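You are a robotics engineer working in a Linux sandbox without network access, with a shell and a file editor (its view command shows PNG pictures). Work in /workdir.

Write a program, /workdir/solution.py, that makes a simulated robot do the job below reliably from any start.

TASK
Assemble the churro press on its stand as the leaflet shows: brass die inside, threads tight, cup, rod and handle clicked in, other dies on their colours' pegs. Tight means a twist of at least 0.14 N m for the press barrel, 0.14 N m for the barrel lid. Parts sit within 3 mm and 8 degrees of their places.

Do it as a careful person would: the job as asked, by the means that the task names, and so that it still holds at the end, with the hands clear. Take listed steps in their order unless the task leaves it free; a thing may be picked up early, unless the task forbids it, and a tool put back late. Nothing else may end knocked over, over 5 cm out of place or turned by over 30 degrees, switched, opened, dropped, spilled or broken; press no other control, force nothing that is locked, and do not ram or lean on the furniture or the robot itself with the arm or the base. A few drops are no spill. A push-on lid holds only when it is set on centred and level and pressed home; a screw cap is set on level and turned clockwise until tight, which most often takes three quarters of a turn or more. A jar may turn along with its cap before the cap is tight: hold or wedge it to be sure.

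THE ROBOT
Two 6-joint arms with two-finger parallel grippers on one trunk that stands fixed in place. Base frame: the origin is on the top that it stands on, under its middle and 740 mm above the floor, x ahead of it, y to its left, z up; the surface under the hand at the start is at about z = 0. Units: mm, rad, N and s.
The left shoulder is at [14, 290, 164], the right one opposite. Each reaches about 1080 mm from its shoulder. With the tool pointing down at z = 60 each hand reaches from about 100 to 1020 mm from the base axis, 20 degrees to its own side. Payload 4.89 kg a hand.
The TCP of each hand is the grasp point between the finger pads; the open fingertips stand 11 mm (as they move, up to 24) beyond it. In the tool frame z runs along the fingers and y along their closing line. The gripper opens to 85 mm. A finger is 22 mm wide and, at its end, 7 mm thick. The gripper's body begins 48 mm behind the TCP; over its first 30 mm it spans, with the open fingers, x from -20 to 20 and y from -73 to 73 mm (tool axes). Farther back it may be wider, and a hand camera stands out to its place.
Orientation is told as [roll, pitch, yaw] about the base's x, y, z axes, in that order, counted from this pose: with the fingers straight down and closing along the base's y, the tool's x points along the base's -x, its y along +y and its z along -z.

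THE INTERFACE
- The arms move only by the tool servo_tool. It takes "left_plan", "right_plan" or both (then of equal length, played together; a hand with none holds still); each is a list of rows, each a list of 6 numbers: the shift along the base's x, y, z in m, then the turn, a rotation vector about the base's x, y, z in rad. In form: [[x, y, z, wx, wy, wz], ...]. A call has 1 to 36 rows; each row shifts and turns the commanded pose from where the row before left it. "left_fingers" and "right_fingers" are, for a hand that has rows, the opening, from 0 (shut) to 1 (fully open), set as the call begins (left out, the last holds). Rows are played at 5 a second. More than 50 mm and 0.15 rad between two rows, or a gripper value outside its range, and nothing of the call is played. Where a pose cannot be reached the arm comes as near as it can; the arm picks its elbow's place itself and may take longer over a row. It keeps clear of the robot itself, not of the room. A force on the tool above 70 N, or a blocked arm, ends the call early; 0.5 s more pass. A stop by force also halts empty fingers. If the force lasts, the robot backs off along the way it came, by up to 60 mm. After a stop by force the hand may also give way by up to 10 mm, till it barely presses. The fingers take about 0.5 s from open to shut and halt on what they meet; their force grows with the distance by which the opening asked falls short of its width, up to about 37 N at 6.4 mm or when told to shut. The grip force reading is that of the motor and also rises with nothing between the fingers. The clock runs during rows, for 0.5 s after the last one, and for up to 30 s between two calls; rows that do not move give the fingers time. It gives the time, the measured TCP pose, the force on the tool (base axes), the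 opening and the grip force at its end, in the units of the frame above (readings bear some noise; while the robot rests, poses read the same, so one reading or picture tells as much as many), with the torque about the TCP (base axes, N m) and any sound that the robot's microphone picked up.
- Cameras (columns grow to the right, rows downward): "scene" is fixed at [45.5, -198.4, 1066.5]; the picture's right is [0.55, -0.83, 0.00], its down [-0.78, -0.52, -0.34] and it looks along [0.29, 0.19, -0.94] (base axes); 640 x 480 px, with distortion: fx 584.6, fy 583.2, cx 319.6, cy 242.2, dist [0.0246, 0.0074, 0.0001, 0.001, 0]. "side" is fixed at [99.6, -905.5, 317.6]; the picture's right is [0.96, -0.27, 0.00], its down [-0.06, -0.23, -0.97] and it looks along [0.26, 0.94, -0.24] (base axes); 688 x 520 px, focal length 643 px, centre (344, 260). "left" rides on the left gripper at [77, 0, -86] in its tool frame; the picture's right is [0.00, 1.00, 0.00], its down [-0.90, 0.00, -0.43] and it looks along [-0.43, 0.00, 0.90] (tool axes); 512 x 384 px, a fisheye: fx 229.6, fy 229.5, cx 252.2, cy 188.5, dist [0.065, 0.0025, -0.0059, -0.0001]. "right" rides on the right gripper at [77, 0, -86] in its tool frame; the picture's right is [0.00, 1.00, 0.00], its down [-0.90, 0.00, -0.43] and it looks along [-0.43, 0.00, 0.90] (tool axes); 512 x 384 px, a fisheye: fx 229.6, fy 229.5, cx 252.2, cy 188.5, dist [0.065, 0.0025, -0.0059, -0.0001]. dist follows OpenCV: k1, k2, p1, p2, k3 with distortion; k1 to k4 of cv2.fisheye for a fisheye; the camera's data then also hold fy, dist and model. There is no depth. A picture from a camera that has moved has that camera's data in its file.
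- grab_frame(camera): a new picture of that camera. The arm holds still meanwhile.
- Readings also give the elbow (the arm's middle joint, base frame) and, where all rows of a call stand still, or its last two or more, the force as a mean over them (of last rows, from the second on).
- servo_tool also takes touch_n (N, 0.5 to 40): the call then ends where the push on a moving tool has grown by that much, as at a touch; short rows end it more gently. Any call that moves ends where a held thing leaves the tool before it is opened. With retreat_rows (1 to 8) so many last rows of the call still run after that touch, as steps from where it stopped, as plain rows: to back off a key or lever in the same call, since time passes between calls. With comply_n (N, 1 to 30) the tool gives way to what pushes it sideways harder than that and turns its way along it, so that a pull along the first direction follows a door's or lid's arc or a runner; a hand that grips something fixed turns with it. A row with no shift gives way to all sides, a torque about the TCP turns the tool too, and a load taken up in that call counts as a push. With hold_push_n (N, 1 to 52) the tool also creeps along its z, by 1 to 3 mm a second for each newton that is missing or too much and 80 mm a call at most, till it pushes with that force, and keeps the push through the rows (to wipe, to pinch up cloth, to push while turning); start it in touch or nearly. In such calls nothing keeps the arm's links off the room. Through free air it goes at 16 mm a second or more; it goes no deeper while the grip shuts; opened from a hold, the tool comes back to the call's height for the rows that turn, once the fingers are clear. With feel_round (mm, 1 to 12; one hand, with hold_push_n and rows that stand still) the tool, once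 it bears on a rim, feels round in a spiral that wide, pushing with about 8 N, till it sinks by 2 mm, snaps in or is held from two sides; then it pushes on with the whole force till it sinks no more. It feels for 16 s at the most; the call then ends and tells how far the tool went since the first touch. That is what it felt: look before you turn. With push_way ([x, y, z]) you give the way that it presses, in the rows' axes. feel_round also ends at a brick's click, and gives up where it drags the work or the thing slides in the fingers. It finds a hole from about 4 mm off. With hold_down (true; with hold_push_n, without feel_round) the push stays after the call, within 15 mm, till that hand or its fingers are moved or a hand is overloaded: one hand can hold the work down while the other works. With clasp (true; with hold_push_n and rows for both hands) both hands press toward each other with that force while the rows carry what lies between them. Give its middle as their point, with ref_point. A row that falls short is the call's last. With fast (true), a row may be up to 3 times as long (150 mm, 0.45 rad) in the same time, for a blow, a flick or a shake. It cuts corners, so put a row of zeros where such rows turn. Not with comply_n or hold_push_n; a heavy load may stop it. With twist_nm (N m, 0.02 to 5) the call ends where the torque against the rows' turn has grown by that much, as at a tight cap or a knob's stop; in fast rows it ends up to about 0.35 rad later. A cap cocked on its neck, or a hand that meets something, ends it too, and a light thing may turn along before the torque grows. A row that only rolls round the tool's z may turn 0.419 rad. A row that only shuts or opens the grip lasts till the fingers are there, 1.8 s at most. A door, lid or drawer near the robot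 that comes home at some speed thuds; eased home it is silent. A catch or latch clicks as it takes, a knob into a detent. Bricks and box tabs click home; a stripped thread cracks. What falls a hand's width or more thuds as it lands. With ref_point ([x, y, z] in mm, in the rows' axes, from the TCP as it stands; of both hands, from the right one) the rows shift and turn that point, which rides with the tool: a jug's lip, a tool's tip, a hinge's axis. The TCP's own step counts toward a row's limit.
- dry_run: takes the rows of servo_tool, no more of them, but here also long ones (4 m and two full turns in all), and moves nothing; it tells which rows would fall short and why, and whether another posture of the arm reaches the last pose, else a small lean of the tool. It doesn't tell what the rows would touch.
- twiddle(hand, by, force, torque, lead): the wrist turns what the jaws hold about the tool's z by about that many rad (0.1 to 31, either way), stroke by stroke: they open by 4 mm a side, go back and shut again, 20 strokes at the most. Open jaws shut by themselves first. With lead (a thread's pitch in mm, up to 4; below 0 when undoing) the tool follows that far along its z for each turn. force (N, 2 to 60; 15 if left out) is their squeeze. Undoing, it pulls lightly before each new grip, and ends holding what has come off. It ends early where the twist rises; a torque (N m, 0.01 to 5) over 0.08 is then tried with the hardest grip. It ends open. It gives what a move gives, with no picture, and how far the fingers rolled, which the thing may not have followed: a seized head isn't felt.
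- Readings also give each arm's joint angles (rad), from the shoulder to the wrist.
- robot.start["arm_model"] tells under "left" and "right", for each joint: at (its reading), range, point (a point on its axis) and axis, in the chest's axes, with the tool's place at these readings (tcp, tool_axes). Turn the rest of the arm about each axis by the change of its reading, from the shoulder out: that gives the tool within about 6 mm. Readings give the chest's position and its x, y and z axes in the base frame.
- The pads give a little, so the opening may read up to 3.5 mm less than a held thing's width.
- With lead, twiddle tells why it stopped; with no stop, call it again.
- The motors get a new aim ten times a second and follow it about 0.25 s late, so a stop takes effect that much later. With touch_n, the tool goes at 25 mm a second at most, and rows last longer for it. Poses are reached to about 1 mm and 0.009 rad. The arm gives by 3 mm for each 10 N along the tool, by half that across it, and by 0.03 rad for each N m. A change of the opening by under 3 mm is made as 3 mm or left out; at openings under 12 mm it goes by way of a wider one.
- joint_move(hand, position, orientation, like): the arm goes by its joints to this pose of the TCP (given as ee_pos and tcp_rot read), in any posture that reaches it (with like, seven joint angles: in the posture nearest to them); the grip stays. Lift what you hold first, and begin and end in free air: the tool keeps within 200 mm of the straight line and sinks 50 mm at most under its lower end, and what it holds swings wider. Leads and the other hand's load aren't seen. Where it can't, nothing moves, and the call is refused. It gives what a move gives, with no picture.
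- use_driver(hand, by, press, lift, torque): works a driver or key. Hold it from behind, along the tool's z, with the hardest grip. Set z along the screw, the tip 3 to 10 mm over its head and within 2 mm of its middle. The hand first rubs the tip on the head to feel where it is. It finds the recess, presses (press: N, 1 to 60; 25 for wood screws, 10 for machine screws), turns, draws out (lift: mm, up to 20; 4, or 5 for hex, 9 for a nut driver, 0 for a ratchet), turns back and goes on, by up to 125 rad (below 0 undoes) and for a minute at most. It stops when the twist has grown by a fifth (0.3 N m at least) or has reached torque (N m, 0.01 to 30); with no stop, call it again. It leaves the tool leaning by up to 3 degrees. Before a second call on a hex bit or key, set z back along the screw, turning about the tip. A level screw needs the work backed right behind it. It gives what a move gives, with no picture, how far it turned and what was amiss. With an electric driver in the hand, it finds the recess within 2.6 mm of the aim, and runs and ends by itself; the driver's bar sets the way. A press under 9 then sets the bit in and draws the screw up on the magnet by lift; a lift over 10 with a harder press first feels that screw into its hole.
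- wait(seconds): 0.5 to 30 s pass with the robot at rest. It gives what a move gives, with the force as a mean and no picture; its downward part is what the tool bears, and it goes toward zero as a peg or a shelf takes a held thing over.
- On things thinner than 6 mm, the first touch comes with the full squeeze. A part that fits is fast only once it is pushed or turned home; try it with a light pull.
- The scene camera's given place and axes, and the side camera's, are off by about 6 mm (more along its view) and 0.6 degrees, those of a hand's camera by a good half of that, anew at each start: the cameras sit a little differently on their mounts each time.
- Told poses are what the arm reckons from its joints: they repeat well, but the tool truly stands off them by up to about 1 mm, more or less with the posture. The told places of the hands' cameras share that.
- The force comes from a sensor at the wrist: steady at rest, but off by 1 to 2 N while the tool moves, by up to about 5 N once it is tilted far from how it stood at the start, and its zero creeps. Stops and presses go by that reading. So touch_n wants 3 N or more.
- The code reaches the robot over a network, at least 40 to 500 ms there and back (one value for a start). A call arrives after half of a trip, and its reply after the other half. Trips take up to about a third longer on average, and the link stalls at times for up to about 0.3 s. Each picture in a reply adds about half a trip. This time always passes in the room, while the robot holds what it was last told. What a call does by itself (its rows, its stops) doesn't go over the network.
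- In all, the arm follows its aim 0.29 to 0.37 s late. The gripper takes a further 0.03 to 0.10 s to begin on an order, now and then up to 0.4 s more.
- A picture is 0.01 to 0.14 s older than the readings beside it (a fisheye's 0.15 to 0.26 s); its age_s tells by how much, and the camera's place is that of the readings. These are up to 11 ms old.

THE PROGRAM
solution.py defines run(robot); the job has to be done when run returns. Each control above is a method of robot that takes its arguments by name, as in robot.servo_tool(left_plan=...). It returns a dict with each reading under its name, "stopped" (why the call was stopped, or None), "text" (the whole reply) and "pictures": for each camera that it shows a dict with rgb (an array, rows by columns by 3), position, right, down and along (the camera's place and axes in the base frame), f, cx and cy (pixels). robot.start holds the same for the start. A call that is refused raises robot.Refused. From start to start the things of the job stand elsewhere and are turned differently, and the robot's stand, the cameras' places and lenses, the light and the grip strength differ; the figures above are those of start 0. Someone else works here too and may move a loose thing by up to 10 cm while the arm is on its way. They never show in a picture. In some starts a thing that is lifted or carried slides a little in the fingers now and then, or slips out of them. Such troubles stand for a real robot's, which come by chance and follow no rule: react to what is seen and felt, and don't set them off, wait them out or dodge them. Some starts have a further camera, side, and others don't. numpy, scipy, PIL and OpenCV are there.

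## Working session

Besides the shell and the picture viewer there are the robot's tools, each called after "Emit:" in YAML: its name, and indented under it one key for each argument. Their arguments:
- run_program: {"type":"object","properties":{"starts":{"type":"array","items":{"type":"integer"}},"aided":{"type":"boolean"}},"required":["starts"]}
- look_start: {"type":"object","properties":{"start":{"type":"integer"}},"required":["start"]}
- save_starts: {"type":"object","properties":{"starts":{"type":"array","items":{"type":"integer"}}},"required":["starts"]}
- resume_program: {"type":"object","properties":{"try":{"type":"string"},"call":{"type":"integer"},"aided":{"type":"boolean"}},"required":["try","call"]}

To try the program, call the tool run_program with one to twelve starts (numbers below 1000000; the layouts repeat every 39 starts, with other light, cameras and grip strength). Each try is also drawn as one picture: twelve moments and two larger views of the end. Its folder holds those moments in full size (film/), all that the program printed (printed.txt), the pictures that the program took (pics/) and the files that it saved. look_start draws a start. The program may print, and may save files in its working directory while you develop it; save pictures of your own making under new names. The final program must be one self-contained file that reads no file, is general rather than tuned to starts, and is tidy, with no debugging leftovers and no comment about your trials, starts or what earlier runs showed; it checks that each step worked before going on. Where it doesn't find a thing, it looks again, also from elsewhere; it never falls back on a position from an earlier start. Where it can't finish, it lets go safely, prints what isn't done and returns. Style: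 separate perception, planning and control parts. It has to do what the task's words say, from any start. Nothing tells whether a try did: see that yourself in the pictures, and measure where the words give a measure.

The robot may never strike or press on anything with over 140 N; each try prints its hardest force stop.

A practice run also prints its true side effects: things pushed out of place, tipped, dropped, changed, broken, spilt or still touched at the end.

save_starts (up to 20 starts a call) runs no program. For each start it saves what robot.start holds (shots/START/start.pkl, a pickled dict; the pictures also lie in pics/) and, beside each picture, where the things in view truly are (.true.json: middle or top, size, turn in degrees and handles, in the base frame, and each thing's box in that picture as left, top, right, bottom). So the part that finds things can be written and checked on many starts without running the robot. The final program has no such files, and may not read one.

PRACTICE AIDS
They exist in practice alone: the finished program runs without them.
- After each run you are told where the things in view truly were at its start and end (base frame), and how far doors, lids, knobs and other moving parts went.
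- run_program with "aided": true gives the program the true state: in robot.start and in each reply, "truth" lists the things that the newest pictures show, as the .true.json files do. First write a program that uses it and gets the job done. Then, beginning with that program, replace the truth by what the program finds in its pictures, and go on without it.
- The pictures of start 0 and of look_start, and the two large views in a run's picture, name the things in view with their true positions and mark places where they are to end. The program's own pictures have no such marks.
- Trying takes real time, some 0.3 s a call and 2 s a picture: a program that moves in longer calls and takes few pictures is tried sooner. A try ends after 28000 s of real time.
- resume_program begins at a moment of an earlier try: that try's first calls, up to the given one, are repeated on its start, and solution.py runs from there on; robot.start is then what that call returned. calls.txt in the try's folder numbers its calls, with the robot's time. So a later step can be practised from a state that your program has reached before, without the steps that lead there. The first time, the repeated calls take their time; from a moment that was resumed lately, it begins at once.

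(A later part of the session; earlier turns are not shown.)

```bash
cd /workdir; cat src/d_detect.py
```

```text
class Scene:
    """Where the things are, as last seen."""

    def __init__(self):
        self.stand, self.boards, self.fixtures, self.clutter = None, [], [(MAST, pose())], []
        self.loose, self.mounted, self.beyond, self.holders = {}, {}, None, []
        self.tumbled, self.ratings, self.hints = set(), {}, {}
        self.doubted = {part: [] for part in PARTS}

    def press(self):
        """The stand with what is mounted on it, as one shape in the stand's frame."""
        return Shape(*STAND.prisms, *(p.moved(foot) for part, foot in self.mounted.items() for p in part.shape.prisms))

    def solids(self, without=None):
        """The known bodies that stand up from the table and the boards."""
        bodies = [(part.shape, frame) for part, frame in self.loose.items() if part is not without]
        if self.stand is not None and without is not STAND:
            bodies.append((STAND, self.stand))
            bodies += [(part.shape, self.stand @ pose(foot)) for part, foot in self.mounted.items() if part is not without]
        return bodies + self.fixtures

    def obstacles(self, without=None):
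        return self.solids(without) + self.clutter + self.holders + [(BOARD, frame) for frame in self.boards]

    def plates(self):
        """The flat things that a part may lie on."""
        return [(BOARD.prisms[0], frame) for frame in self.boards] + [(STAND.prisms[0], self.stand)]

    def ground(self, points):
        """The height of the table, board or slab under each point."""
        under = np.asarray(points) * (1, 1, 0) + 4 * Z
        return np.max([(plate.distance(apply(invert(frame), under)) < 0) * plate.top for plate, frame in self.plates()], axis=0)


class Chart:
    """A patch of the table at one height, as the views show it from above."""

    CELL = 4.0

    def __init__(self, views, height, centre=(350, 0), half=(430, 700), obstacles=()):
        self.origin = np.subtract(centre[:2], half)
        cells = np.moveaxis(np.indices((2 * np.array(half) / self.CELL).astype(int)), 0, -1)
        self.points = np.dstack([self.origin + self.CELL * cells, np.full(cells.shape[:2], height)])
        self.weights, self.tones = [], []
        for view in views:
            pixels = view.project(self.points)
            seen = view.sees(self.points.reshape(-1, 3), obstacles, margin=3).reshape(cells.shape[:2])
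            self.weights.append(seen * unit(view.eye - self.points)[..., 2] ** 4)
            self.tones.append(view.sample(pixels, view.tones))

    def mean(self, layers):
        return (np.multiply(self.weights, layers).sum(axis=0) / (np.sum(self.weights, axis=0) + 0.02)).astype(np.float32)

    def colour(self, *names):
        return self.mean([np.max([likeness(tones, name) for name in names], axis=0) for tones in self.tones])

    def covered(self, bodies, margin=3):
        """The cells at which one of the bodies stands."""
        return gaps(self.points[:, :, None] * (1, 1, 0) + [2 * Z, 14 * Z], 0.0, bodies)[..., 1:].min(axis=-1) < margin

    def rectangles(self, evidence, size, yaws, count, rim=12.0):
        """The places (score, x, y, yaw) where a rectangle holds more evidence than its rim, best first."""
        reach = int((norm(size) / 2 + rim) / self.CELL) + 1
        offsets = self.CELL * np.moveaxis(np.mgrid[-reach:reach + 1, -reach:reach + 1], 0, -1)
        scores = []
        for yaw in yaws:
            beyond = (np.abs(offsets @ turn(Z * yaw)[:2, :2]) - np.array(size) / 2).max(axis=-1)
            inside = np.clip(0.5 - beyond / self.CELL, 0, 1)
            around = np.clip(0.5 - (beyond - rim) / self.CELL, 0, 1) - inside
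            kernel = inside / inside.sum() - around / around.sum()
            scores.append(cv2.filter2D(evidence, -1, kernel, borderType=cv2.BORDER_CONSTANT))
        best, which = np.max(scores, axis=0), np.argmax(scores, axis=0)
        peaks = np.argwhere((best == ndimage.maximum_filter(best, int(min(size) / self.CELL) | 5)) & (best > 0.02))
        found = [(best[i, j], *self.points[i, j, :2], yaws[which[i, j]]) for i, j in peaks]
        return sorted(found, reverse=True)[:count]


class Area:
    """Cells of a chart, as a body of one height."""

    def __init__(self, chart, cells, height):
        self.origin, self.height = chart.origin, height
        self.field = ndimage.distance_transform_edt(~cells) * Chart.CELL if cells.any() else np.full(cells.shape, 1e3)
        self.low, self.high = chart.points[0, 0] * (1, 1, 0), np.append(chart.points[-1, -1, :2], height)

    def distance(self, points):
        cells = np.moveaxis((points[..., :2] - self.origin) / Chart.CELL, -1, 0)
        side = ndimage.map_coordinates(self.field, cells, order=1, mode="nearest")
        return np.hypot(side, np.maximum(points[..., 2] - self.height, 0))


def edge_evidence(views, shape, frame, obstacles=(), offsets=np.zeros((1, 3)), spacing=4.0):
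    """For each offset of the shape and each point of its edges, how clearly the views show an edge there."""
    evidence = [np.zeros((len(offsets), 0))]
    for view in views:
        points, _, normals = visible_edges(view, shape, frame, obstacles, spacing)
        if len(points):
            steps = view.sample(view.project(apply(frame, points) + offsets[:, None]), view.steps)
            evidence.append(steps[..., 0] * (normals[:, 0] ** 2 - normals[:, 1] ** 2) + steps[..., 1] * 2 * normals.prod(axis=1))
    return np.maximum(np.hstack(evidence), -0.2)


def edge_agreement(views, shape, frame, obstacles=(), offsets=np.zeros((1, 3))):
    """For each offset of the shape, the share of its edges that the views bear out."""
    evidence = edge_evidence(views, shape, frame, obstacles, offsets)
    return evidence.sum(axis=1) / (evidence.shape[1] + 10)


def colour_agreement(views, points, colour, obstacles=()):
    shares = [likeness(view.sample(view.project(points), view.tones), colour)[view.sees(points, obstacles)] for view in views]
    return np.concatenate(shares).sum() / (sum(map(len, shares)) + 1)


def stray_edges(views, part, frame, obstacles=()):
    """The share of a part's plain faces on which the views show edges."""
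    strengths = [np.zeros(5)]
    for view in views:
        core, edges = apply(frame, part.core), visible_edges(view, part.shape, frame, spacing=1.5)[1]
        pixels = view.project(core[view.sees(core, obstacles)])
        if len(pixels) and len(edges):
            strengths.append(view.sample(pixels, view.steps)[cdist(pixels, edges).min(axis=1) > 2.5, 2])
    return np.concatenate(strengths).mean()


def grid(reach, step):
    """Level offsets within a square."""
    line = np.arange(-reach, reach + 0.01, step)
    return np.array([(x, y, 0) for x in line for y in line])


def nearest_views(views, point, count):
    showing = [view for view in views if view.sees(np.array([point]))[0]]
    return sorted(showing, key=lambda view: norm(view.eye - point))[:count]


def nearby(bodies, point, reach=220):
    return [(shape, frame) for shape, frame in bodies if shape.distance(apply(invert(frame), point)) < reach]


def level_fit(views, shape, frame, reaches, obstacles=(), spread=(4, 4, 0.05)):
    return Fit(views, shape, lambda x: shifted(frame, (x[0], x[1], 0)) @ spin(x[2]), spread, reaches, obstacles)


def find_stand(views, scene, **patch):
    """The stand's pose, by its white slab and its coloured pegs, or None."""
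    chart, press, best = Chart(views, SLAB_TOP, **patch), scene.press(), (0.25, None)
    for _, x, y, yaw in chart.rectangles(chart.colour("white"), (205, 135), np.arange(0, np.pi, 0.06), 3):
        near = nearest_views(views, (x, y, SLAB_TOP), 4)
        fit = level_fit(near, press, pose((x, y, 0), turn(Z * yaw)), (8, 5, 3, 2))
        for frame in (fit.pose, fit.pose @ spin(np.pi)) if near else ():
            pegs = [colour_agreement(near, apply(frame, grid(3, 3) + (*centre, 30)), name) for name, centre in PEGS.items()]
            best = max(best, (fit.support * (0.5 + np.mean(pegs)), frame), key=lambda pair: pair[0])
    return best[1]


def calibrate(views, told, stand):
    """A camera's true pose on its tool and the stand's pose, from its views of the stand and of the open fingers."""
    def by_stand(first, frame, play, reaches):
        def mount(x):
            return pose(pivot + x[4:7], turn(x[7:])) @ pose(-pivot) @ first

        fit = Fit(views, STAND, lambda x: shifted(frame @ spin(x[3]), x[:3]), [5, 5, 2, 0.05, *[play] * 3, *[0.01] * 3],
                  reaches, mount=mount)
        return mount(fit.x), fit.pose

    strips = finger_strips()
    pivot = strips.starts.mean(axis=0)
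    rough, stand = by_stand(told, stand, 4, (10, 7, 5, 3, 2))
    fit = Fit([view.of_hand() for view in views], strips, lambda x: pose(), (2, 2, 2), (5, 3, 2, 1.5, 1.5),
              mount=lambda x: shifted(rough, x))
    return by_stand(shifted(rough, fit.x), stand, 0.01, (3, 2, 1.5, 1.5)) if fit.support > 0.4 else (rough, stand)


def find_leaflet(views, chart):
    """The bodies of the leaflet, which stands behind the work with its lower edge towards the robot."""
    best = (0.1, None)
    offsets = np.array([(x, y, 0) for x in range(-12, 13, 3) for y in range(-90, 91, 3)], float)
    paper = chart.colour("white", "steel") * (chart.points[..., 0] > 400) * (np.abs(chart.points[..., 1]) < 400)
    for _, x, y, yaw in chart.rectangles(paper, (32, 420), np.arange(-0.3, 0.31, 0.02), 6):
        frame = pose((x, y, 0), turn(Z * yaw)) @ pose(-16 * X)
        agreement = edge_agreement(views, LEAFLET_FACE, frame @ LEAFLET_SLOPE, offsets=offsets)
        best = max(best, (agreement.max(), shifted(frame, offsets[agreement.argmax()])), key=lambda pair: pair[0])
    return [] if best[1] is None else [(LEAFLET, best[1]), (LEAFLET_FACE, best[1] @ LEAFLET_SLOPE)]


def find_table(chart):
    """The cells of the chart that lie on the table top."""
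    wooden = ndimage.binary_opening(chart.colour("wood") > 0.5, np.ones((5, 5)))
    labels = ndimage.label(wooden)[0]
    cells = np.argwhere(labels == np.bincount(labels[wooden], minlength=1).argmax())
    corners = cv2.boxPoints(cv2.minAreaRect(cells[:, ::-1].astype(np.float32)))
    return cv2.fillConvexPoly(np.zeros(wooden.shape, np.uint8), np.rint(corners).astype(np.int32), 1) > 0


def find_boards(views, chart):
    boards = []
    for score, x, y, yaw in chart.rectangles(chart.colour("board") - chart.colour("wood"), (235, 290), np.arange(0, np.pi, 0.04), 2):
        fit = level_fit(nearest_views(views, (x, y, 0), 4), BOARD, pose((x, y, 0), turn(Z * yaw)), (8, 5, 3, 2))
        if score > 0.5 and fit.support > 0.3:
            boards.append(fit.pose)
    return boards


def find_clutter(chart, scene, table):
    """What is big, and neither table, board, stand nor leaflet."""
    unknown = (chart.colour("wood", "board") < 0.4) & (chart.points[..., 0] > 250)
    for shape, frame in [(BOARD, frame) for frame in scene.boards] + scene.solids():
        unknown &= shape.distance(apply(invert(frame), chart.points)) > 8
    filled = ndimage.binary_fill_holes(ndimage.binary_closing(ndimage.binary_opening(unknown & table), iterations=2))
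    return Area(chart, ndimage.binary_dilation(ndimage.binary_opening(filled, np.ones((21, 21))), iterations=3), 115)


def find_furnishings(views, scene):
    """Enters the table, the leaflet, the boards and the clutter in the scene."""
    chart = Chart(views, 0)
    table = find_table(chart)
    scene.beyond = Area(chart, ~table, 20)
    scene.fixtures = [(MAST, pose()), *find_leaflet(views, chart)]
    scene.boards = find_boards(views, chart)
    scene.clutter = [(find_clutter(chart, scene, table), pose())]


def resting_ways(part, tumbled):
    """The rotations in which a part is laid out, and those in which it may land if it has tumbled."""
    upright, inverted = np.eye(3), turn(X * np.pi)
    lying = [turn(X * np.pi / 2)] if part.oblong else [turn(Y * np.pi / 2), turn(-Y * np.pi / 2)]
    if part is ROD:
        return lying if tumbled else []
    if not tumbled:
        return [upright, *lying] if part is BARREL else [upright]
    return [upright, lying[0]] if part.reversible else [upright, *lying, inverted]


def laid_down(scene, part, middle, rotation):
    """Poses in which a part may rest there: flat, or tipped over the edge of a plate."""
    def dropped(turned):
        frame = pose(middle, turned) @ pose(-part.shape.middle)
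        skin = apply(frame, part.skin)
        return shifted(frame, -Z * (skin[:, 2] - scene.ground(skin)).min()), np.ptp(scene.ground(skin)) > 0

    flat, on_edge = dropped(rotation)
    if not on_edge:
        return [flat]
    around = unit(np.array([heading(angle) for angle in np.arange(0, 6.28, 0.2)]))
    uphill = unit(sum(scene.ground(middle + radius * around) @ around for radius in (8, 16, 24, 40)))
    tipped = [dropped(turn(np.cross(uphill, Z) * angle) @ rotation)[0] for angle in np.arange(0.05, 0.7, 0.05)]
    lowest = min(tipped, key=lambda frame: apply(frame, part.shape.middle)[2])
    return [flat, lowest, shifted(flat, -Z * apply(flat, part.skin)[:, 2].min())]


def rating(views, part, frame, obstacles):
    """How well the views bear out a part's edges and colour at this pose, from 0 to 1."""
    colour = colour_agreement(views, apply(frame, part.core), part.colour, obstacles)
    plain = 1 - stray_edges(views, part, frame, obstacles)
    return edge_agreement(views, part.shape, frame, obstacles)[0] * min(1.0, 0.2 + 1.3 * colour) * min(1.0, 0.3 + plain)


def free_fit(views, part, frame, obstacles, reaches=(4, 3, 2, 1.5)):
    centred = frame @ pose(part.shape.middle)
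    spread = (3, 3, 3, 0.1, 0.1, 0.1 if part.oblong else 1e-4)
    return Fit(views, part.shape, lambda x: centred @ pose(x[:3], turn(x[3:])) @ pose(-part.shape.middle),
               spread, reaches, obstacles).pose


def refine(views, scene, part, frame, obstacles):
    """Fitted poses in which a part can really rest, each with a weight: standing flat, or else lying or tipped."""
    free = free_fit(views, part, frame, obstacles)
    skin, middle = apply(free, part.skin), apply(free, part.shape.middle)
    standing = abs(free[2, 2]) > 0.8
    if standing:
        level = pose(middle, swing(free[:3, 2], Z * np.sign(free[2, 2])) @ free[:3, :3]) @ pose(-part.shape.middle)
        level = shifted(level, Z * (scene.ground(middle) - apply(level, part.skin)[:, 2].min()))
        yield 1.0, level_fit(views, part.shape, level, (3, 2, 1.5), obstacles, (2, 2, 0.03 if part.oblong else 1e-4)).pose
    floating = abs((skin[:, 2] - scene.ground(skin)).min()) > 4
    if part in scene.tumbled or not floating and (not standing or part is ROD or np.ptp(scene.ground(skin)) > 0):
        yield 0.85 if standing or floating else 1.0, free


def guesses(chart, scene, part):
    """Rough poses of a part, where the chart shows a patch of its colour and size."""
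    tumbled = part in scene.tumbled
    taken = [body for body in scene.solids(without=part) if not (tumbled and body[0] is STAND)]
    evidence = chart.colour(part.colour) * (1 - chart.colour("board"))
    evidence[chart.covered([*taken, (scene.beyond, pose())])] = 0
    evidence[chart.covered(scene.clutter, 14)] *= 0.5 if tumbled else 0
    for way in resting_ways(part, tumbled):
        size = np.maximum(np.ptp(part.skin @ way.T, axis=0)[:2], 16)
        yaws = [0.0] if abs(way[2, 2]) > 0.5 and not part.oblong else np.arange(0, np.pi, np.pi / 24)
        for _, x, y, yaw in chart.rectangles(evidence, size, yaws, 5):
            yield from laid_down(scene, part, np.array([x, y, 20.0]), turn(Z * yaw) @ way)
    if part in scene.hints:
        yield scene.hints[part]
    if part is ROD:
        yield from (board @ half @ pose(HOLDER_PLACE) for board in scene.boards for half in turns(2))


def sightings(views, chart, scene, part):
    """Fitted poses of a loose part, as (rating, pose)."""
    rough, offsets = [], grid(8, 2)
    for frame in guesses(chart, scene, part):
        middle = apply(frame, part.shape.middle)
        near, obstacles = nearest_views(views, middle, 3), nearby(scene.solids(without=part), middle)
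        if near:
            frame = shifted(frame, offsets[np.argmax(edge_agreement(near, part.shape, frame, obstacles, offsets))])
            rough.append((rating(near, part, frame, obstacles), frame, near, obstacles))
    rough.sort(key=lambda guess: -guess[0])
    found = []
    for first, frame, near, obstacles in rough[:6]:
        if first > 0.5 * rough[0][0]:
            for weight, fitted in refine(near, scene, part, frame, obstacles):
                doubted = any(norm(fitted[:3, 3] - place) < 30 for place in scene.doubted[part])
                found.append((weight * (0.6 if doubted else 1) * rating(near, part, fitted, obstacles), fitted))
    return found


def find_parts(views, scene, parts, **patch):
    """Enters in the scene those of the parts that the views show, the clearest first."""
    chart = Chart(views, 16, obstacles=scene.fixtures, **patch)
    scene.hints = {part: scene.loose.pop(part) for part in parts if part in scene.loose}
    for least in (0.45, 0.22):
        found = [(*sighting, part) for part in parts if part not in scene.loose
                 for sighting in sightings(views, chart, scene, part)]
        for score, frame, part in sorted(found, key=lambda sighting: -sighting[0]):
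            if score > least and part not in scene.loose and gaps(apply(frame, part.core), 0.0, scene.solids())[1:].min() > -1.5:
                scene.loose[part] = frame
                scene.ratings[part] = score
                if part is ROD and frame[2, 2] > 0.9:
                    scene.holders = [(HOLDER, frame)]


def find_foot(views, held):
    """By how much the cup's square foot is turned from the pose held in the tool frame; its corners peep out."""
    foot, flange = Shape(CUP.shape.prisms[0]), Shape(tube(28, 0, 12.5, 22))
    angles = np.radians(np.arange(-45, 45, 1.5))
    evidence = [sum((edge_evidence([view], foot, view.tool @ held @ spin(angle), [(flange, view.tool @ held)], spacing=1.0) - 0.15).sum()
                    for view in views) for angle in angles]
    return angles[np.argmax(ndimage.gaussian_filter1d(evidence, 1, mode="wrap"))]


def find_held(view, part, expected):
    """The pose of a held part: as expected, unless the view shows that it slid or turned between the pads."""
    def moved(frame, x):
        return view.tool @ pose((x[0], 0, x[1]), turn(Y * x[2])) @ invert(view.tool) @ frame

    def fitted(frame):
        return Fit([view], part.shape, lambda x: moved(frame, x), (1.5, 1.5, 0.06), (3, 2, 1.5)).pose

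    def merit(frame):
        support = Fit([view], part.shape, lambda x: frame, (1,), (1.5,)).support
        plain = min(1.0, 1.2 - stray_edges([view], part, frame))
        shift, angle = difference(expected, frame)
        return (support + edge_agreement([view], part.shape, frame)[0]) / 2 * plain - 0.003 * shift - 0.3 * angle

    offsets = grid(15, 1.5)[:, [0, 2, 1]] @ view.tool[:3, :3].T
    rough = []
    for tilt in np.arange(-0.6, 0.61, 0.04 if part.shape.height > 50 or part.oblong else 0.1):
        frame = moved(expected, (0, 0, tilt))
        agreement = edge_agreement([view], part.shape, frame, offsets=offsets)
        agreement -= 0.004 * np.linalg.norm(offsets, axis=1) + 0.3 * abs(tilt)
        rough.append((agreement.max(), shifted(frame, offsets[agreement.argmax()])))
    rough.sort(key=lambda guess: -guess[0])
    frame = max(map(fitted, [expected, *(guess[1] for guess in rough[:4])]), key=merit)
    apart = np.linalg.norm(apply(frame, part.skin) - apply(expected, part.skin), axis=1).mean()
    return frame if apart > 3 and merit(frame) > merit(expected) + 0.06 else expected
```

```bash
cd /workdir; cat src/e_planning.py
```

```text
# ============================================================================
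# Planning
# ============================================================================

FAR = 30.0            # gaps are not told apart beyond this
LEAST_GAP = 1.2       # between the fingers and anything that they are not to touch
GROUND_COMFORT = 3.5  # fingertips need come no nearer to what a part stands on
ROUTE_GAP = 16.0      # kept while travelling
EXIT_GAP = 5.0        # kept on the way out of a narrow place
FLOOR = 70.0          # the hand and its load travel higher than this
APPROACH = 60.0       # length of the straight way to a grasp
HOVER = 14.0          # of a part over the press, before it is lowered


def gaps(points, radii, bodies):
    """For each set of balls its least distance from the table and from each body."""
    radii = np.broadcast_to(radii, points.shape[:-1])
    columns = [np.minimum((points[..., 2] - radii).min(axis=-1), FAR)]
    reach = radii[..., None] + FAR
    for shape, frame in bodies:
        local = apply(invert(frame), points)
        near = np.all(np.abs(local - (shape.low + shape.high) / 2) < (shape.high - shape.low) / 2 + reach, axis=-1)
        gap = np.full(near.shape, FAR)
        gap[near] = shape.distance(local[near]) - radii[near]
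        columns.append(np.minimum(gap.min(axis=-1), FAR))
    return np.stack(columns, axis=-1)


def crowding(gap, comfort, least=LEAST_GAP):
    """A cost that grows as gaps fall under comfort, and is infinite under least."""
    return np.where(gap.min(axis=-1) < least, np.inf, (np.maximum(1 - gap / comfort, 0) ** 2).sum(axis=-1))


class Posture:
    """The elbow-up posture of an arm for a stack of tool poses."""

    UPPER_ARM, FOREARM, WRIST, HAND, OFFSET, ROLL_LIMIT = 425.0, 392.0, 100.0, 242.0, 134.0, 2.95

    def __init__(self, base, tools):
        along = tools[..., :3, 2]
        self.base, self.tools = base, tools
        self.hub = tools[..., :3, 3] - self.HAND * along
        inward = -np.sign(base[1]) * self.OFFSET
        flat = self.hub - base
        span = np.hypot(flat[..., 0], flat[..., 1])
        swivel = np.arctan2(flat[..., 1], flat[..., 0]) - np.arcsin(np.clip(inward / span, -1, 1))
        out = np.stack([np.cos(swivel), np.sin(swivel), 0 * swivel], axis=-1)
        across = np.cross(Z, out)
        self.link = unit(np.cross(along, across))
        self.sideways = inward * across
        self.knuckle = self.hub - self.WRIST * self.link - self.sideways
        forward, up = ((self.knuckle - base) * out).sum(axis=-1), self.knuckle[..., 2] - base[2]
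        stretch = (forward ** 2 + up ** 2 - self.UPPER_ARM ** 2 - self.FOREARM ** 2) / (2 * self.UPPER_ARM * self.FOREARM)
        bend = np.arccos(np.clip(stretch, -1, 1))
        lift = np.arctan2(forward, up) - np.arctan2(self.FOREARM * np.sin(bend), self.UPPER_ARM + self.FOREARM * np.cos(bend))
        self.elbow = base + self.UPPER_ARM * (np.sin(lift)[..., None] * out + np.cos(lift)[..., None] * Z)
        camera = tools[..., :3, 0]
        self.roll = np.arctan2((np.cross(self.link, camera) * along).sum(axis=-1), -(self.link * camera).sum(axis=-1))
        # Each margin is 0 at the edge of what the arm can do, and 1 where it is at ease.
        self.ease = np.min([(span - 200) / 80, (forward - 90) / 80, (2.76 - bend) / 0.2, (bend - 0.35) / 0.6,
                            (0.93 - np.abs((along * across).sum(axis=-1))) / 0.2, (self.link * out).sum(axis=-1) / 0.2,
                            (self.ROLL_LIMIT - np.abs(self.roll)) / 0.25], axis=0)

    def wrist_spheres(self):
        centres = [self.knuckle + self.sideways * t for t in (-0.1, 0.45, 1)]
        centres += [self.knuckle + (self.elbow - self.knuckle) * t for t in (0.2, 0.4, 0.6)]
        return np.stack(centres, axis=-2), np.array([60, 52, 60, 50, 50, 50.0])

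    def shoulder_spheres(self):
        foot = np.broadcast_to(self.base, self.hub.shape)
        centres = [foot - Z * 110, foot, foot + self.sideways * 0.55]
        centres += [foot + self.sideways + (self.elbow - foot) * t for t in np.linspace(0, 1, 8)]
        return np.stack(centres, axis=-2), np.array([85, 75, 68, 72, 62, 55, 55, 55, 55, 60, 65.0])

    def spheres(self, opening, load=np.zeros((0, 3))):
        """The balls of hand, wrist and forearm, and the points of a load given in the tool frame."""
        hand, hand_radii = hand_spheres(opening)
        wrist, wrist_radii = self.wrist_spheres()
        centres = np.concatenate([apply(self.tools, np.vstack([load, hand])), wrist], axis=-2)
        return centres, np.concatenate([np.zeros(len(load)), hand_radii, wrist_radii])

    def strain(self):
        """A cost for postures near the arm's limits or near its own shoulder; infinite beyond them."""
        hand = apply(self.tools, [(0, 0, 0), (0, 0, -75), (82, 0, -98), (0, 0, -160), (0, 0, -245)])
        shoulder, radii = self.shoulder_spheres()
        apart = np.linalg.norm(hand[..., None, :] - shoulder[..., None, :, :], axis=-1) - radii
        ease = np.minimum(self.ease, ((apart.min(axis=-1) - (45, 65, 36, 45, 55)).min(axis=-1) - 15) / 40)
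        return np.where(ease > 0, np.maximum(1 - ease, 0) ** 2, np.inf)


def lean(tools):
    """The angle of the fingers from straight down."""
    return np.arccos(np.clip(-tools[..., 2, 2], -1, 1))


def line(base, start, goal):
    """Tool poses on a straight line, with the wrist rolling the way that its limits allow."""
    ends = Posture(base, np.stack([start, goal]))
    tilt = turn_vector(swing(start[:3, 2], goal[:3, 2]))
    size = max(norm(goal[:3, 3] - start[:3, 3]) / 10, (norm(tilt) + abs(ends.roll[1] - ends.roll[0])) / 0.06)
    share = np.linspace(0, 1, int(size) + 2)[:, None]
    tools = pose(start[:3, 3] + share * (goal[:3, 3] - start[:3, 3]),
                 Rotation.from_rotvec(share * tilt).as_matrix() @ start[:3, :3])
    roll = ends.roll[0] + share * (ends.roll[1] - ends.roll[0])
    return tools @ pose(rotation=Rotation.from_rotvec((Posture(base, tools).roll[:, None] - roll) * Z).as_matrix())


class Router:
    """Finds free ways between two tool poses.

    A long way leaves each end by an exit, and crosses in the open between the two.
    Near an end the gaps may be about as narrow as they are there.
    """

    def __init__(self, base, start, goal, opening, load, bodies):
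        self.base, self.opening, self.load, self.bodies = base, opening, load, bodies
        self.ends, self.care, self.random = np.stack([start, goal]), 1.0, np.random.default_rng(0)
        end_gaps, end_ease, _ = self.survey(self.ends)
        self.narrow = np.minimum(end_gaps - 1, np.maximum(end_gaps / 2, EXIT_GAP))
        self.least_ease = min(end_ease.min(), 0) - 0.3

    def survey(self, tools):
        """The gaps, the ease and the height over the table at each pose."""
        posture = Posture(self.base, tools)
        centres, radii = posture.spheres(self.opening, self.load)
        return gaps(centres, radii, self.bodies), posture.ease, (centres[..., 2] - radii).min(axis=-1)

    def legs(self, corners):
        return [line(self.base, a, b) for a, b in zip(corners, corners[1:]) if not np.allclose(a, b)]

    def is_free(self, *corners):
        tools = np.concatenate([corners, *self.legs(corners)])
        gap, ease, _ = self.survey(tools)
        away = np.linalg.norm((tools[:, None] - self.ends) * (100, 100, 100, 1), axis=(2, 3))
        wanted = (self.narrow + 0.08 * self.care ** 2 * away[..., None]).min(axis=1)
        return np.all(gap >= np.minimum(wanted, self.care * ROUTE_GAP)) and ease.min() > self.least_ease

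    def extend(self, ways, way, corner):
        """Adds to the ways (length, height, corners) one that goes on from way to corner, if that is free."""
        length, _, corners = way
        free = self.is_free(corners[-1], corner)
        if free:
            shift, angle = difference(corners[-1], corner)
            ways.append((length + shift + 100 * angle, self.survey(corner[None])[2][0], [*corners, corner]))
        return free

    def exits(self, end):
        """The ways up from an end, straight or first back along the fingers."""
        ways = [(0.0, self.survey(end[None])[2][0], [end])]
        for back in (60, 130) if lean(end) > 0.1 else ():
            self.extend(ways, ways[0], backed(end, back))
        for way in list(ways):
            for rise in np.arange(45, 430 - way[2][-1][2, 3], 45):
                if not self.extend(ways, way, shifted(way[2][-1], Z * rise)):
                    break
        return ways

    def branch(self, ways):
        way = ways[self.random.integers(len(ways))]
        last, step = way[2][-1], self.random.normal(0, 70, 3)
        step[2] = abs(step[2]) if last[2, 3] < 380 else -abs(step[2]) / 2
        size = self.random.uniform(0.3, 1)
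        self.extend(ways, way, pose(last[:3, 3] + size * step, turn(self.random.normal(0, 0.25 * size, 3)) @ last[:3, :3]))

    def routes(self):
        """Lists of straight legs from start to goal: plain ones first, then winding and narrower ones."""
        start, goal = self.ends
        if norm(goal[:2, 3] - start[:2, 3]) < 100 and self.is_free(start, goal):
            yield self.legs(self.ends)
        trees = [self.exits(start), self.exits(goal)]
        for self.care in (1.0, 1.0, 1.0, 0.8, 0.6, 0.5, 0.4):
            gates = [[(length + 1.5 * max(2 * FLOOR - height, 0), corners) for length, height, corners in tree if height > FLOOR]
                     for tree in trees]
            pairs = [(a + b + norm(out[-1] - back[-1]), out, back) for (a, out), (b, back) in itertools.product(*gates)]
            pairs.sort(key=lambda pair: pair[0])
            for _, out, back in pairs[:30] + pairs[30::max(len(pairs) // 50, 1)]:
                if self.is_free(out[-1], back[-1]):
                    yield self.legs([*out, *back[::-1]])
            for tree in trees * 40:
                self.branch(tree)


def turns(count):
    return np.stack([spin(2 * np.pi * k / count) for k in range(count)])


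def standing_cost(arm, steps, bodies, comfort, least=LEAST_GAP):
    """The cost, for each candidate, of having the hand at all the (tools, opening) steps."""
    base, bodies = arm.base, [*bodies, arm.other.body(arm.other.home)]
    comfort = np.array([GROUND_COMFORT] + [GROUND_COMFORT if shape in (BOARD, STAND) else comfort for shape, _ in bodies])
    cost = (lean(steps[0][0]) / 0.5) ** 2
    cost += (np.linalg.norm(steps[0][0][:, :2, 3] - base[:2], axis=1) / 800) ** 6
    cost += (np.maximum(-np.sign(base[1]) * steps[0][0][:, 1, 3], 0) / 300) ** 4
    for tools, opening in steps:
        cost += Posture(base, tools).strain() / len(steps)
    for tools, opening in steps:
        alive = np.isfinite(cost)
        if alive.any():
            gap = gaps(*Posture(base, tools[alive]).spheres(opening), bodies)
            cost[alive] += 3 * crowding(gap, comfort, least) / len(steps)
    return cost


def stands_free(scene, arm, tool):
    return np.isfinite(standing_cost(arm, [(tool[None], FULL_OPENING)], scene.obstacles(), FAR, ROUTE_GAP)[0])


def backed(tools, distance):
    return tools @ pose((0, 0, -distance))


class Grasp:
    """A way to hold a part: the tool's pose in the part's frame, and the width held."""

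    def __init__(self, tool, width, cost=0.0):
        self.tool, self.width, self.cost = tool, width, cost
        self.approach_opening = min(width + 16, FULL_OPENING)
        self.release_opening = width + 9

    def load(self, part):
        """The part's outline in the tool frame."""
        return apply(invert(self.tool), part.skin)

    def pick_cost(self, arm, tools, bodies):
        steps = [(tools, self.width + 3), (tools, self.approach_opening), (shifted(tools, Z * 30), self.width + 3)]
        steps += [(backed(tools, share * APPROACH), self.approach_opening) for share in (0.2, 0.5, 1)]
        return standing_cost(arm, steps, bodies, comfort=10)

    def place_cost(self, arm, tools, rise, bodies, least=LEAST_GAP):
        steps = [(tools, self.width)] + [(backed(tools, back), self.release_opening) for back in (0, 30, APPROACH)]
        steps += [(shifted(tools, Z * share * rise), self.width) for share in (0.3, 0.65, 1)]
        steps += [(backed(shifted(tools, Z * rise), back), self.width) for back in (30, APPROACH)]
        return standing_cost(arm, steps, bodies, 10, least)


def grasps(part):
    """All grasps that close across one of the part's bands, along its y."""
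    found = []
    for width, bottom, top in part.bands:
        wall = np.arange(bottom + 0.25, top, 0.5)[:, None] * Z
        tip, (centres, radii) = tip_reach(width), hand_spheres(width + 3)
        long = top - bottom > 40
        anchors = np.linspace(bottom + 20, top - 12, 6) if long else (top - 3, (top + bottom) / 2)
        depths = (-3, 1.5, 12, 20) if long else (1.5, 4, 6.5, 9, 12)
        for pitch, anchor, depth in itertools.product(np.radians(np.arange(-180, 180, 10)), anchors,
                                                      (12, 20) if long and width > 20 else depths):
            tool = pose(Z * anchor, tool_rotation(0, pitch)) @ pose(Z * (depth - tip))
            local = apply(invert(tool), wall)
            touching = (np.abs(local[:, 0]) < 9.5) & (local[:, 2] < tip) & (local[:, 2] > tip - 36)
            if touching.sum() >= 10 and (part.shape.distance(apply(tool, centres)) - radii).min() > LEAST_GAP:
                contact = touching.sum() / min(len(wall), 44)
                off_centre = abs(local[touching, 0].mean()) / 9
                found.append(Grasp(tool, width, 5 * max(1 - contact, 0) ** 2 + off_centre ** 2))
    return found


class Goal:
    """Where a part is to be set down, from how high above, and how many turns of it are alike."""

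    def __init__(self, frame, rise, order=0, is_seat=False):
        self.frame, self.rise, self.order, self.is_seat = frame, rise, order, is_seat


def seat_goal(scene, part):
    frame = scene.stand @ pose((*part.seat[:2], part.rest))
    return Goal(frame, part.entry + HOVER - part.rest, part.order, is_seat=True)


def plan_picks(scene, arms, part, goal):
    """The cheapest (arm, grasp) pairs that take a loose part to its goal, best first."""
    start = scene.loose[part]
    count = goal.order * int(np.ceil(24 / goal.order)) if goal.order else 24
    spins = turns(count)
    usable = np.abs(spins[:, 0, 1]) < 1e-6 if part.oblong else np.ones(count, bool)
    around_start, around_goal = scene.obstacles(), scene.obstacles(without=part)
    sag = max(np.hypot(*start[:2, 2]), np.hypot(*goal.frame[:2, 2]))

    def fixed_cost(grasp):
        return grasp.cost + sag * ((apply(grasp.tool, Z * 10)[2] - part.shape.middle[2]) / 40) ** 2

    def bound(grasp):
        leans = np.array([lean(frame @ spins @ grasp.tool).min() for frame in (start, goal.frame)])
        return fixed_cost(grasp) + ((leans / 0.5) ** 2).sum() if leans.max() < 1.15 else np.inf

    options = []
    for least, grasp in sorted(((bound(g), g) for g in grasps(part)), key=lambda pair: pair[0]):
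        if not np.isfinite(least) or (len(options) >= 12 and least > min(o[0] for o in options)):
            break
        held = spins @ grasp.tool
        for arm in arms:
            placing = grasp.place_cost(arm, goal.frame @ held, goal.rise, around_goal)
            alike = goal.order or count
            placing = np.tile(placing.reshape(alike, -1).min(axis=0), alike)
            chosen = np.flatnonzero(usable & np.isfinite(placing))
            if len(chosen):
                picks = start @ held[chosen]
                cost = fixed_cost(grasp) + placing[chosen] + grasp.pick_cost(arm, picks, around_start)
                cost += arm.travel_cost(picks)
                options += [(c, arm, Grasp(held[k], grasp.width)) for c, k in zip(cost, chosen) if np.isfinite(c)]
    return [option[1:] for option in sorted(options, key=lambda option: option[0])]


def can_carry(scene, arm, part, grasp, goal):
    """Is there a way for the part, once it is lifted in this grasp, to its goal?"""
    lifted, bodies = shifted(scene.loose[part] @ grasp.tool, Z * 30), [*scene.obstacles(without=part), arm.other.body(arm.other.home)]
    overs = [shifted(frame @ grasp.tool, Z * goal.rise) for frame in plan_places(scene, arm, grasp, goal, part)[:2]]
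    routers = (Router(arm.base, lifted, over, grasp.width, grasp.load(part), bodies) for over in overs)
    return any(next(router.routes(), None) is not None for router in routers)


def plan_places(scene, arm, grasp, goal, part):
    """The poses of the held part at its goal that the hand can give it, best first."""
    frames = goal.frame @ turns(goal.order or 24)
    tools = frames @ grasp.tool
    cost = grasp.place_cost(arm, tools, goal.rise, scene.obstacles(without=part), LEAST_GAP / 4) + arm.travel_cost(tools)
    return [frames[k] for k in np.argsort(cost) if np.isfinite(cost[k])]


def free_spots(scene, part, near):
    """Level places on the table or a board with room all round, best first."""
    spots = grid(400, 20) + (340, 0, 0)
    spots = spots[np.abs(spots[:, 0] - 340) < 150]
    radius = norm(part.shape.high - part.shape.low) / 2
    rim = spots[:, None] + radius * np.array([heading(angle) for angle in np.arange(0, 6.28, 0.4)])
    spots[:, 2] = scene.ground(spots)
    bodies = [*scene.solids(without=part), *scene.clutter, *scene.holders, (scene.beyond, pose())]
    room = np.min([shape.distance(apply(invert(frame), spots + 10 * Z)) for shape, frame in bodies], axis=0) - radius
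    merit = np.minimum(room, 70) - 0.06 * np.linalg.norm(spots - near, axis=1) - 0.15 * np.abs(spots[:, 0] - 380)
    merit[(room < 10) | (np.ptp(scene.ground(rim), axis=1) > 0)] = -np.inf
    chosen = []
    for k in np.argsort(-merit)[:np.isfinite(merit).sum()]:
        if all(norm(spots[k] - other) > 90 for other in chosen):
            chosen.append(spots[k])
    return chosen


def resting_goals(scene, part, near, spots=3):
    """Goals for putting a part down in the meantime: upright ones first, then lying ones."""
    lying = [turn(Z * yaw) @ turn(X * np.pi / 2) for yaw in np.arange(0, 6.28, np.pi / 4)]
    for ways in ([np.eye(3)] if part is not ROD else [], lying):
        for spot, way in itertools.product(free_spots(scene, part, near)[:spots], ways):
            frame = pose(spot, way) @ pose(-part.shape.middle)
            frame = shifted(frame, Z * (spot[2] - apply(frame, part.skin)[:, 2].min()))
            yield Goal(frame, 25, 2 if part.oblong and way[2, 2] < 0.5 else 0)


def plan_fetch(scene, arms, part):
    """A goal and the picks for it: the part's seat, or else a rest from which it gets there."""
    seat, start = seat_goal(scene, part), scene.loose[part]
    picks = plan_picks(scene, arms, part, seat)
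    if picks:
        return seat, picks
    trial = copy.copy(scene)
    for goal in resting_goals(scene, part, start[:3, 3]):
        trial.loose = {**scene.loose, part: goal.frame}
        picks = plan_picks(scene, arms, part, goal)
        if picks and plan_picks(trial, arms, part, seat):
            return goal, picks
    return seat, []


def plan_screwing(scene, arms, part):
    """For each arm that can: (stroke, arm, tool), the angle of a stroke and the pose at which it begins."""
    width, bottom, top = part.bands[0]
    height = part.seat[2] + max(top - 26, bottom + 3) + tip_reach(width)
    tool, options = scene.stand @ pose(Z * height, TOOL_DOWN), []
    for arm in arms:
        rolls = np.arange(2.7, -2.71, -0.1)
        tools = np.stack([tool @ spin(Posture(arm.base, tool).roll - roll) for roll in rolls])
        steps = [(tools, width), (tools, width + 10), (backed(tools, APPROACH), width + 10)]
        cost = standing_cost(arm, steps, scene.obstacles(without=part), comfort=10, least=4)
        runs, count = ndimage.label(np.isfinite(cost))
        if count:
            run = np.flatnonzero(runs == np.bincount(runs[runs > 0]).argmax())
            options.append((0.1 * (len(run) - 1), cost[run].mean(), arm, shifted(tools[run[0]], Z * (part.rest - part.seat[2]))))
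    return [(stroke, arm, tool) for stroke, cost, arm, tool in sorted(options, key=lambda o: o[1] - o[0]) if stroke > 0.5]


def plan_pressing(scene, arms, point, opening):
    """The (arm, tool) pairs that set the fingertips straight down on a point, best first."""
    tools = pose(point + Z * tip_reach(opening), TOOL_DOWN) @ turns(24)
    options = []
    for arm in arms:
        cost = standing_cost(arm, [(backed(tools, 3), opening)], scene.obstacles(), comfort=10) + arm.travel_cost(tools)
        options += [(c, arm, tool) for c, tool in zip(cost, tools) if np.isfinite(c)]
    return [option[1:] for option in sorted(options, key=lambda option: option[0])]


def search_pattern(count, pitch=2.0):
    """Level offsets in the tool's x and y, nearest first; the fingers leave more doubt along x."""
    spots = np.array([(i + j % 2 / 2, j * np.sqrt(0.75)) for i in range(-6, 7) for j in range(-5, 6)]) * pitch
    return spots[np.argsort(np.hypot(spots[:, 0] / 1.4, spots[:, 1]), kind="stable")][1:count + 1]


def plan_views(scene, arm, thing, shape, frame, earlier):
    """Tool poses that show a thing well, and from another side than the earlier views; best first."""
    target = apply(frame, shape.middle)
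    distance = 75 + 0.3 * norm(shape.high - shape.low)
    choices = list(itertools.product(np.radians(np.arange(0, 360, 22.5)), (0.5, 0.25, 0, -0.25), (0, 45, 100)))
    tools = np.stack([pose(target, tool_rotation(yaw, pitch)) @ pose((-15, 0, -distance - extra))
                      for yaw, pitch, extra in choices])
    cost = standing_cost(arm, [(tools, FULL_OPENING)], scene.obstacles(), comfort=FAR, least=ROUTE_GAP)
    cost += np.array([extra / 50 for _, _, extra in choices]) + arm.travel_cost(tools)
    eyes = apply(tools, CAMERA_PLACE[None])[:, 0]
    for view in earlier:
        apart = np.arccos(np.clip(unit(eyes - target) @ unit(view.eye - target), -1, 1))
        cost += 6 * np.maximum(1 - apart / 0.8, 0) ** 2
    sight = target + np.linspace(0.08, 0.9, 20)[:, None] * (eyes - target)[:, None]
    cost += 3 * (gaps(sight, 0.0, scene.solids(without=thing))[:, 1:].min(axis=1) < 12)
    return [tools[k] for k in np.argsort(cost) if np.isfinite(cost[k])]
```

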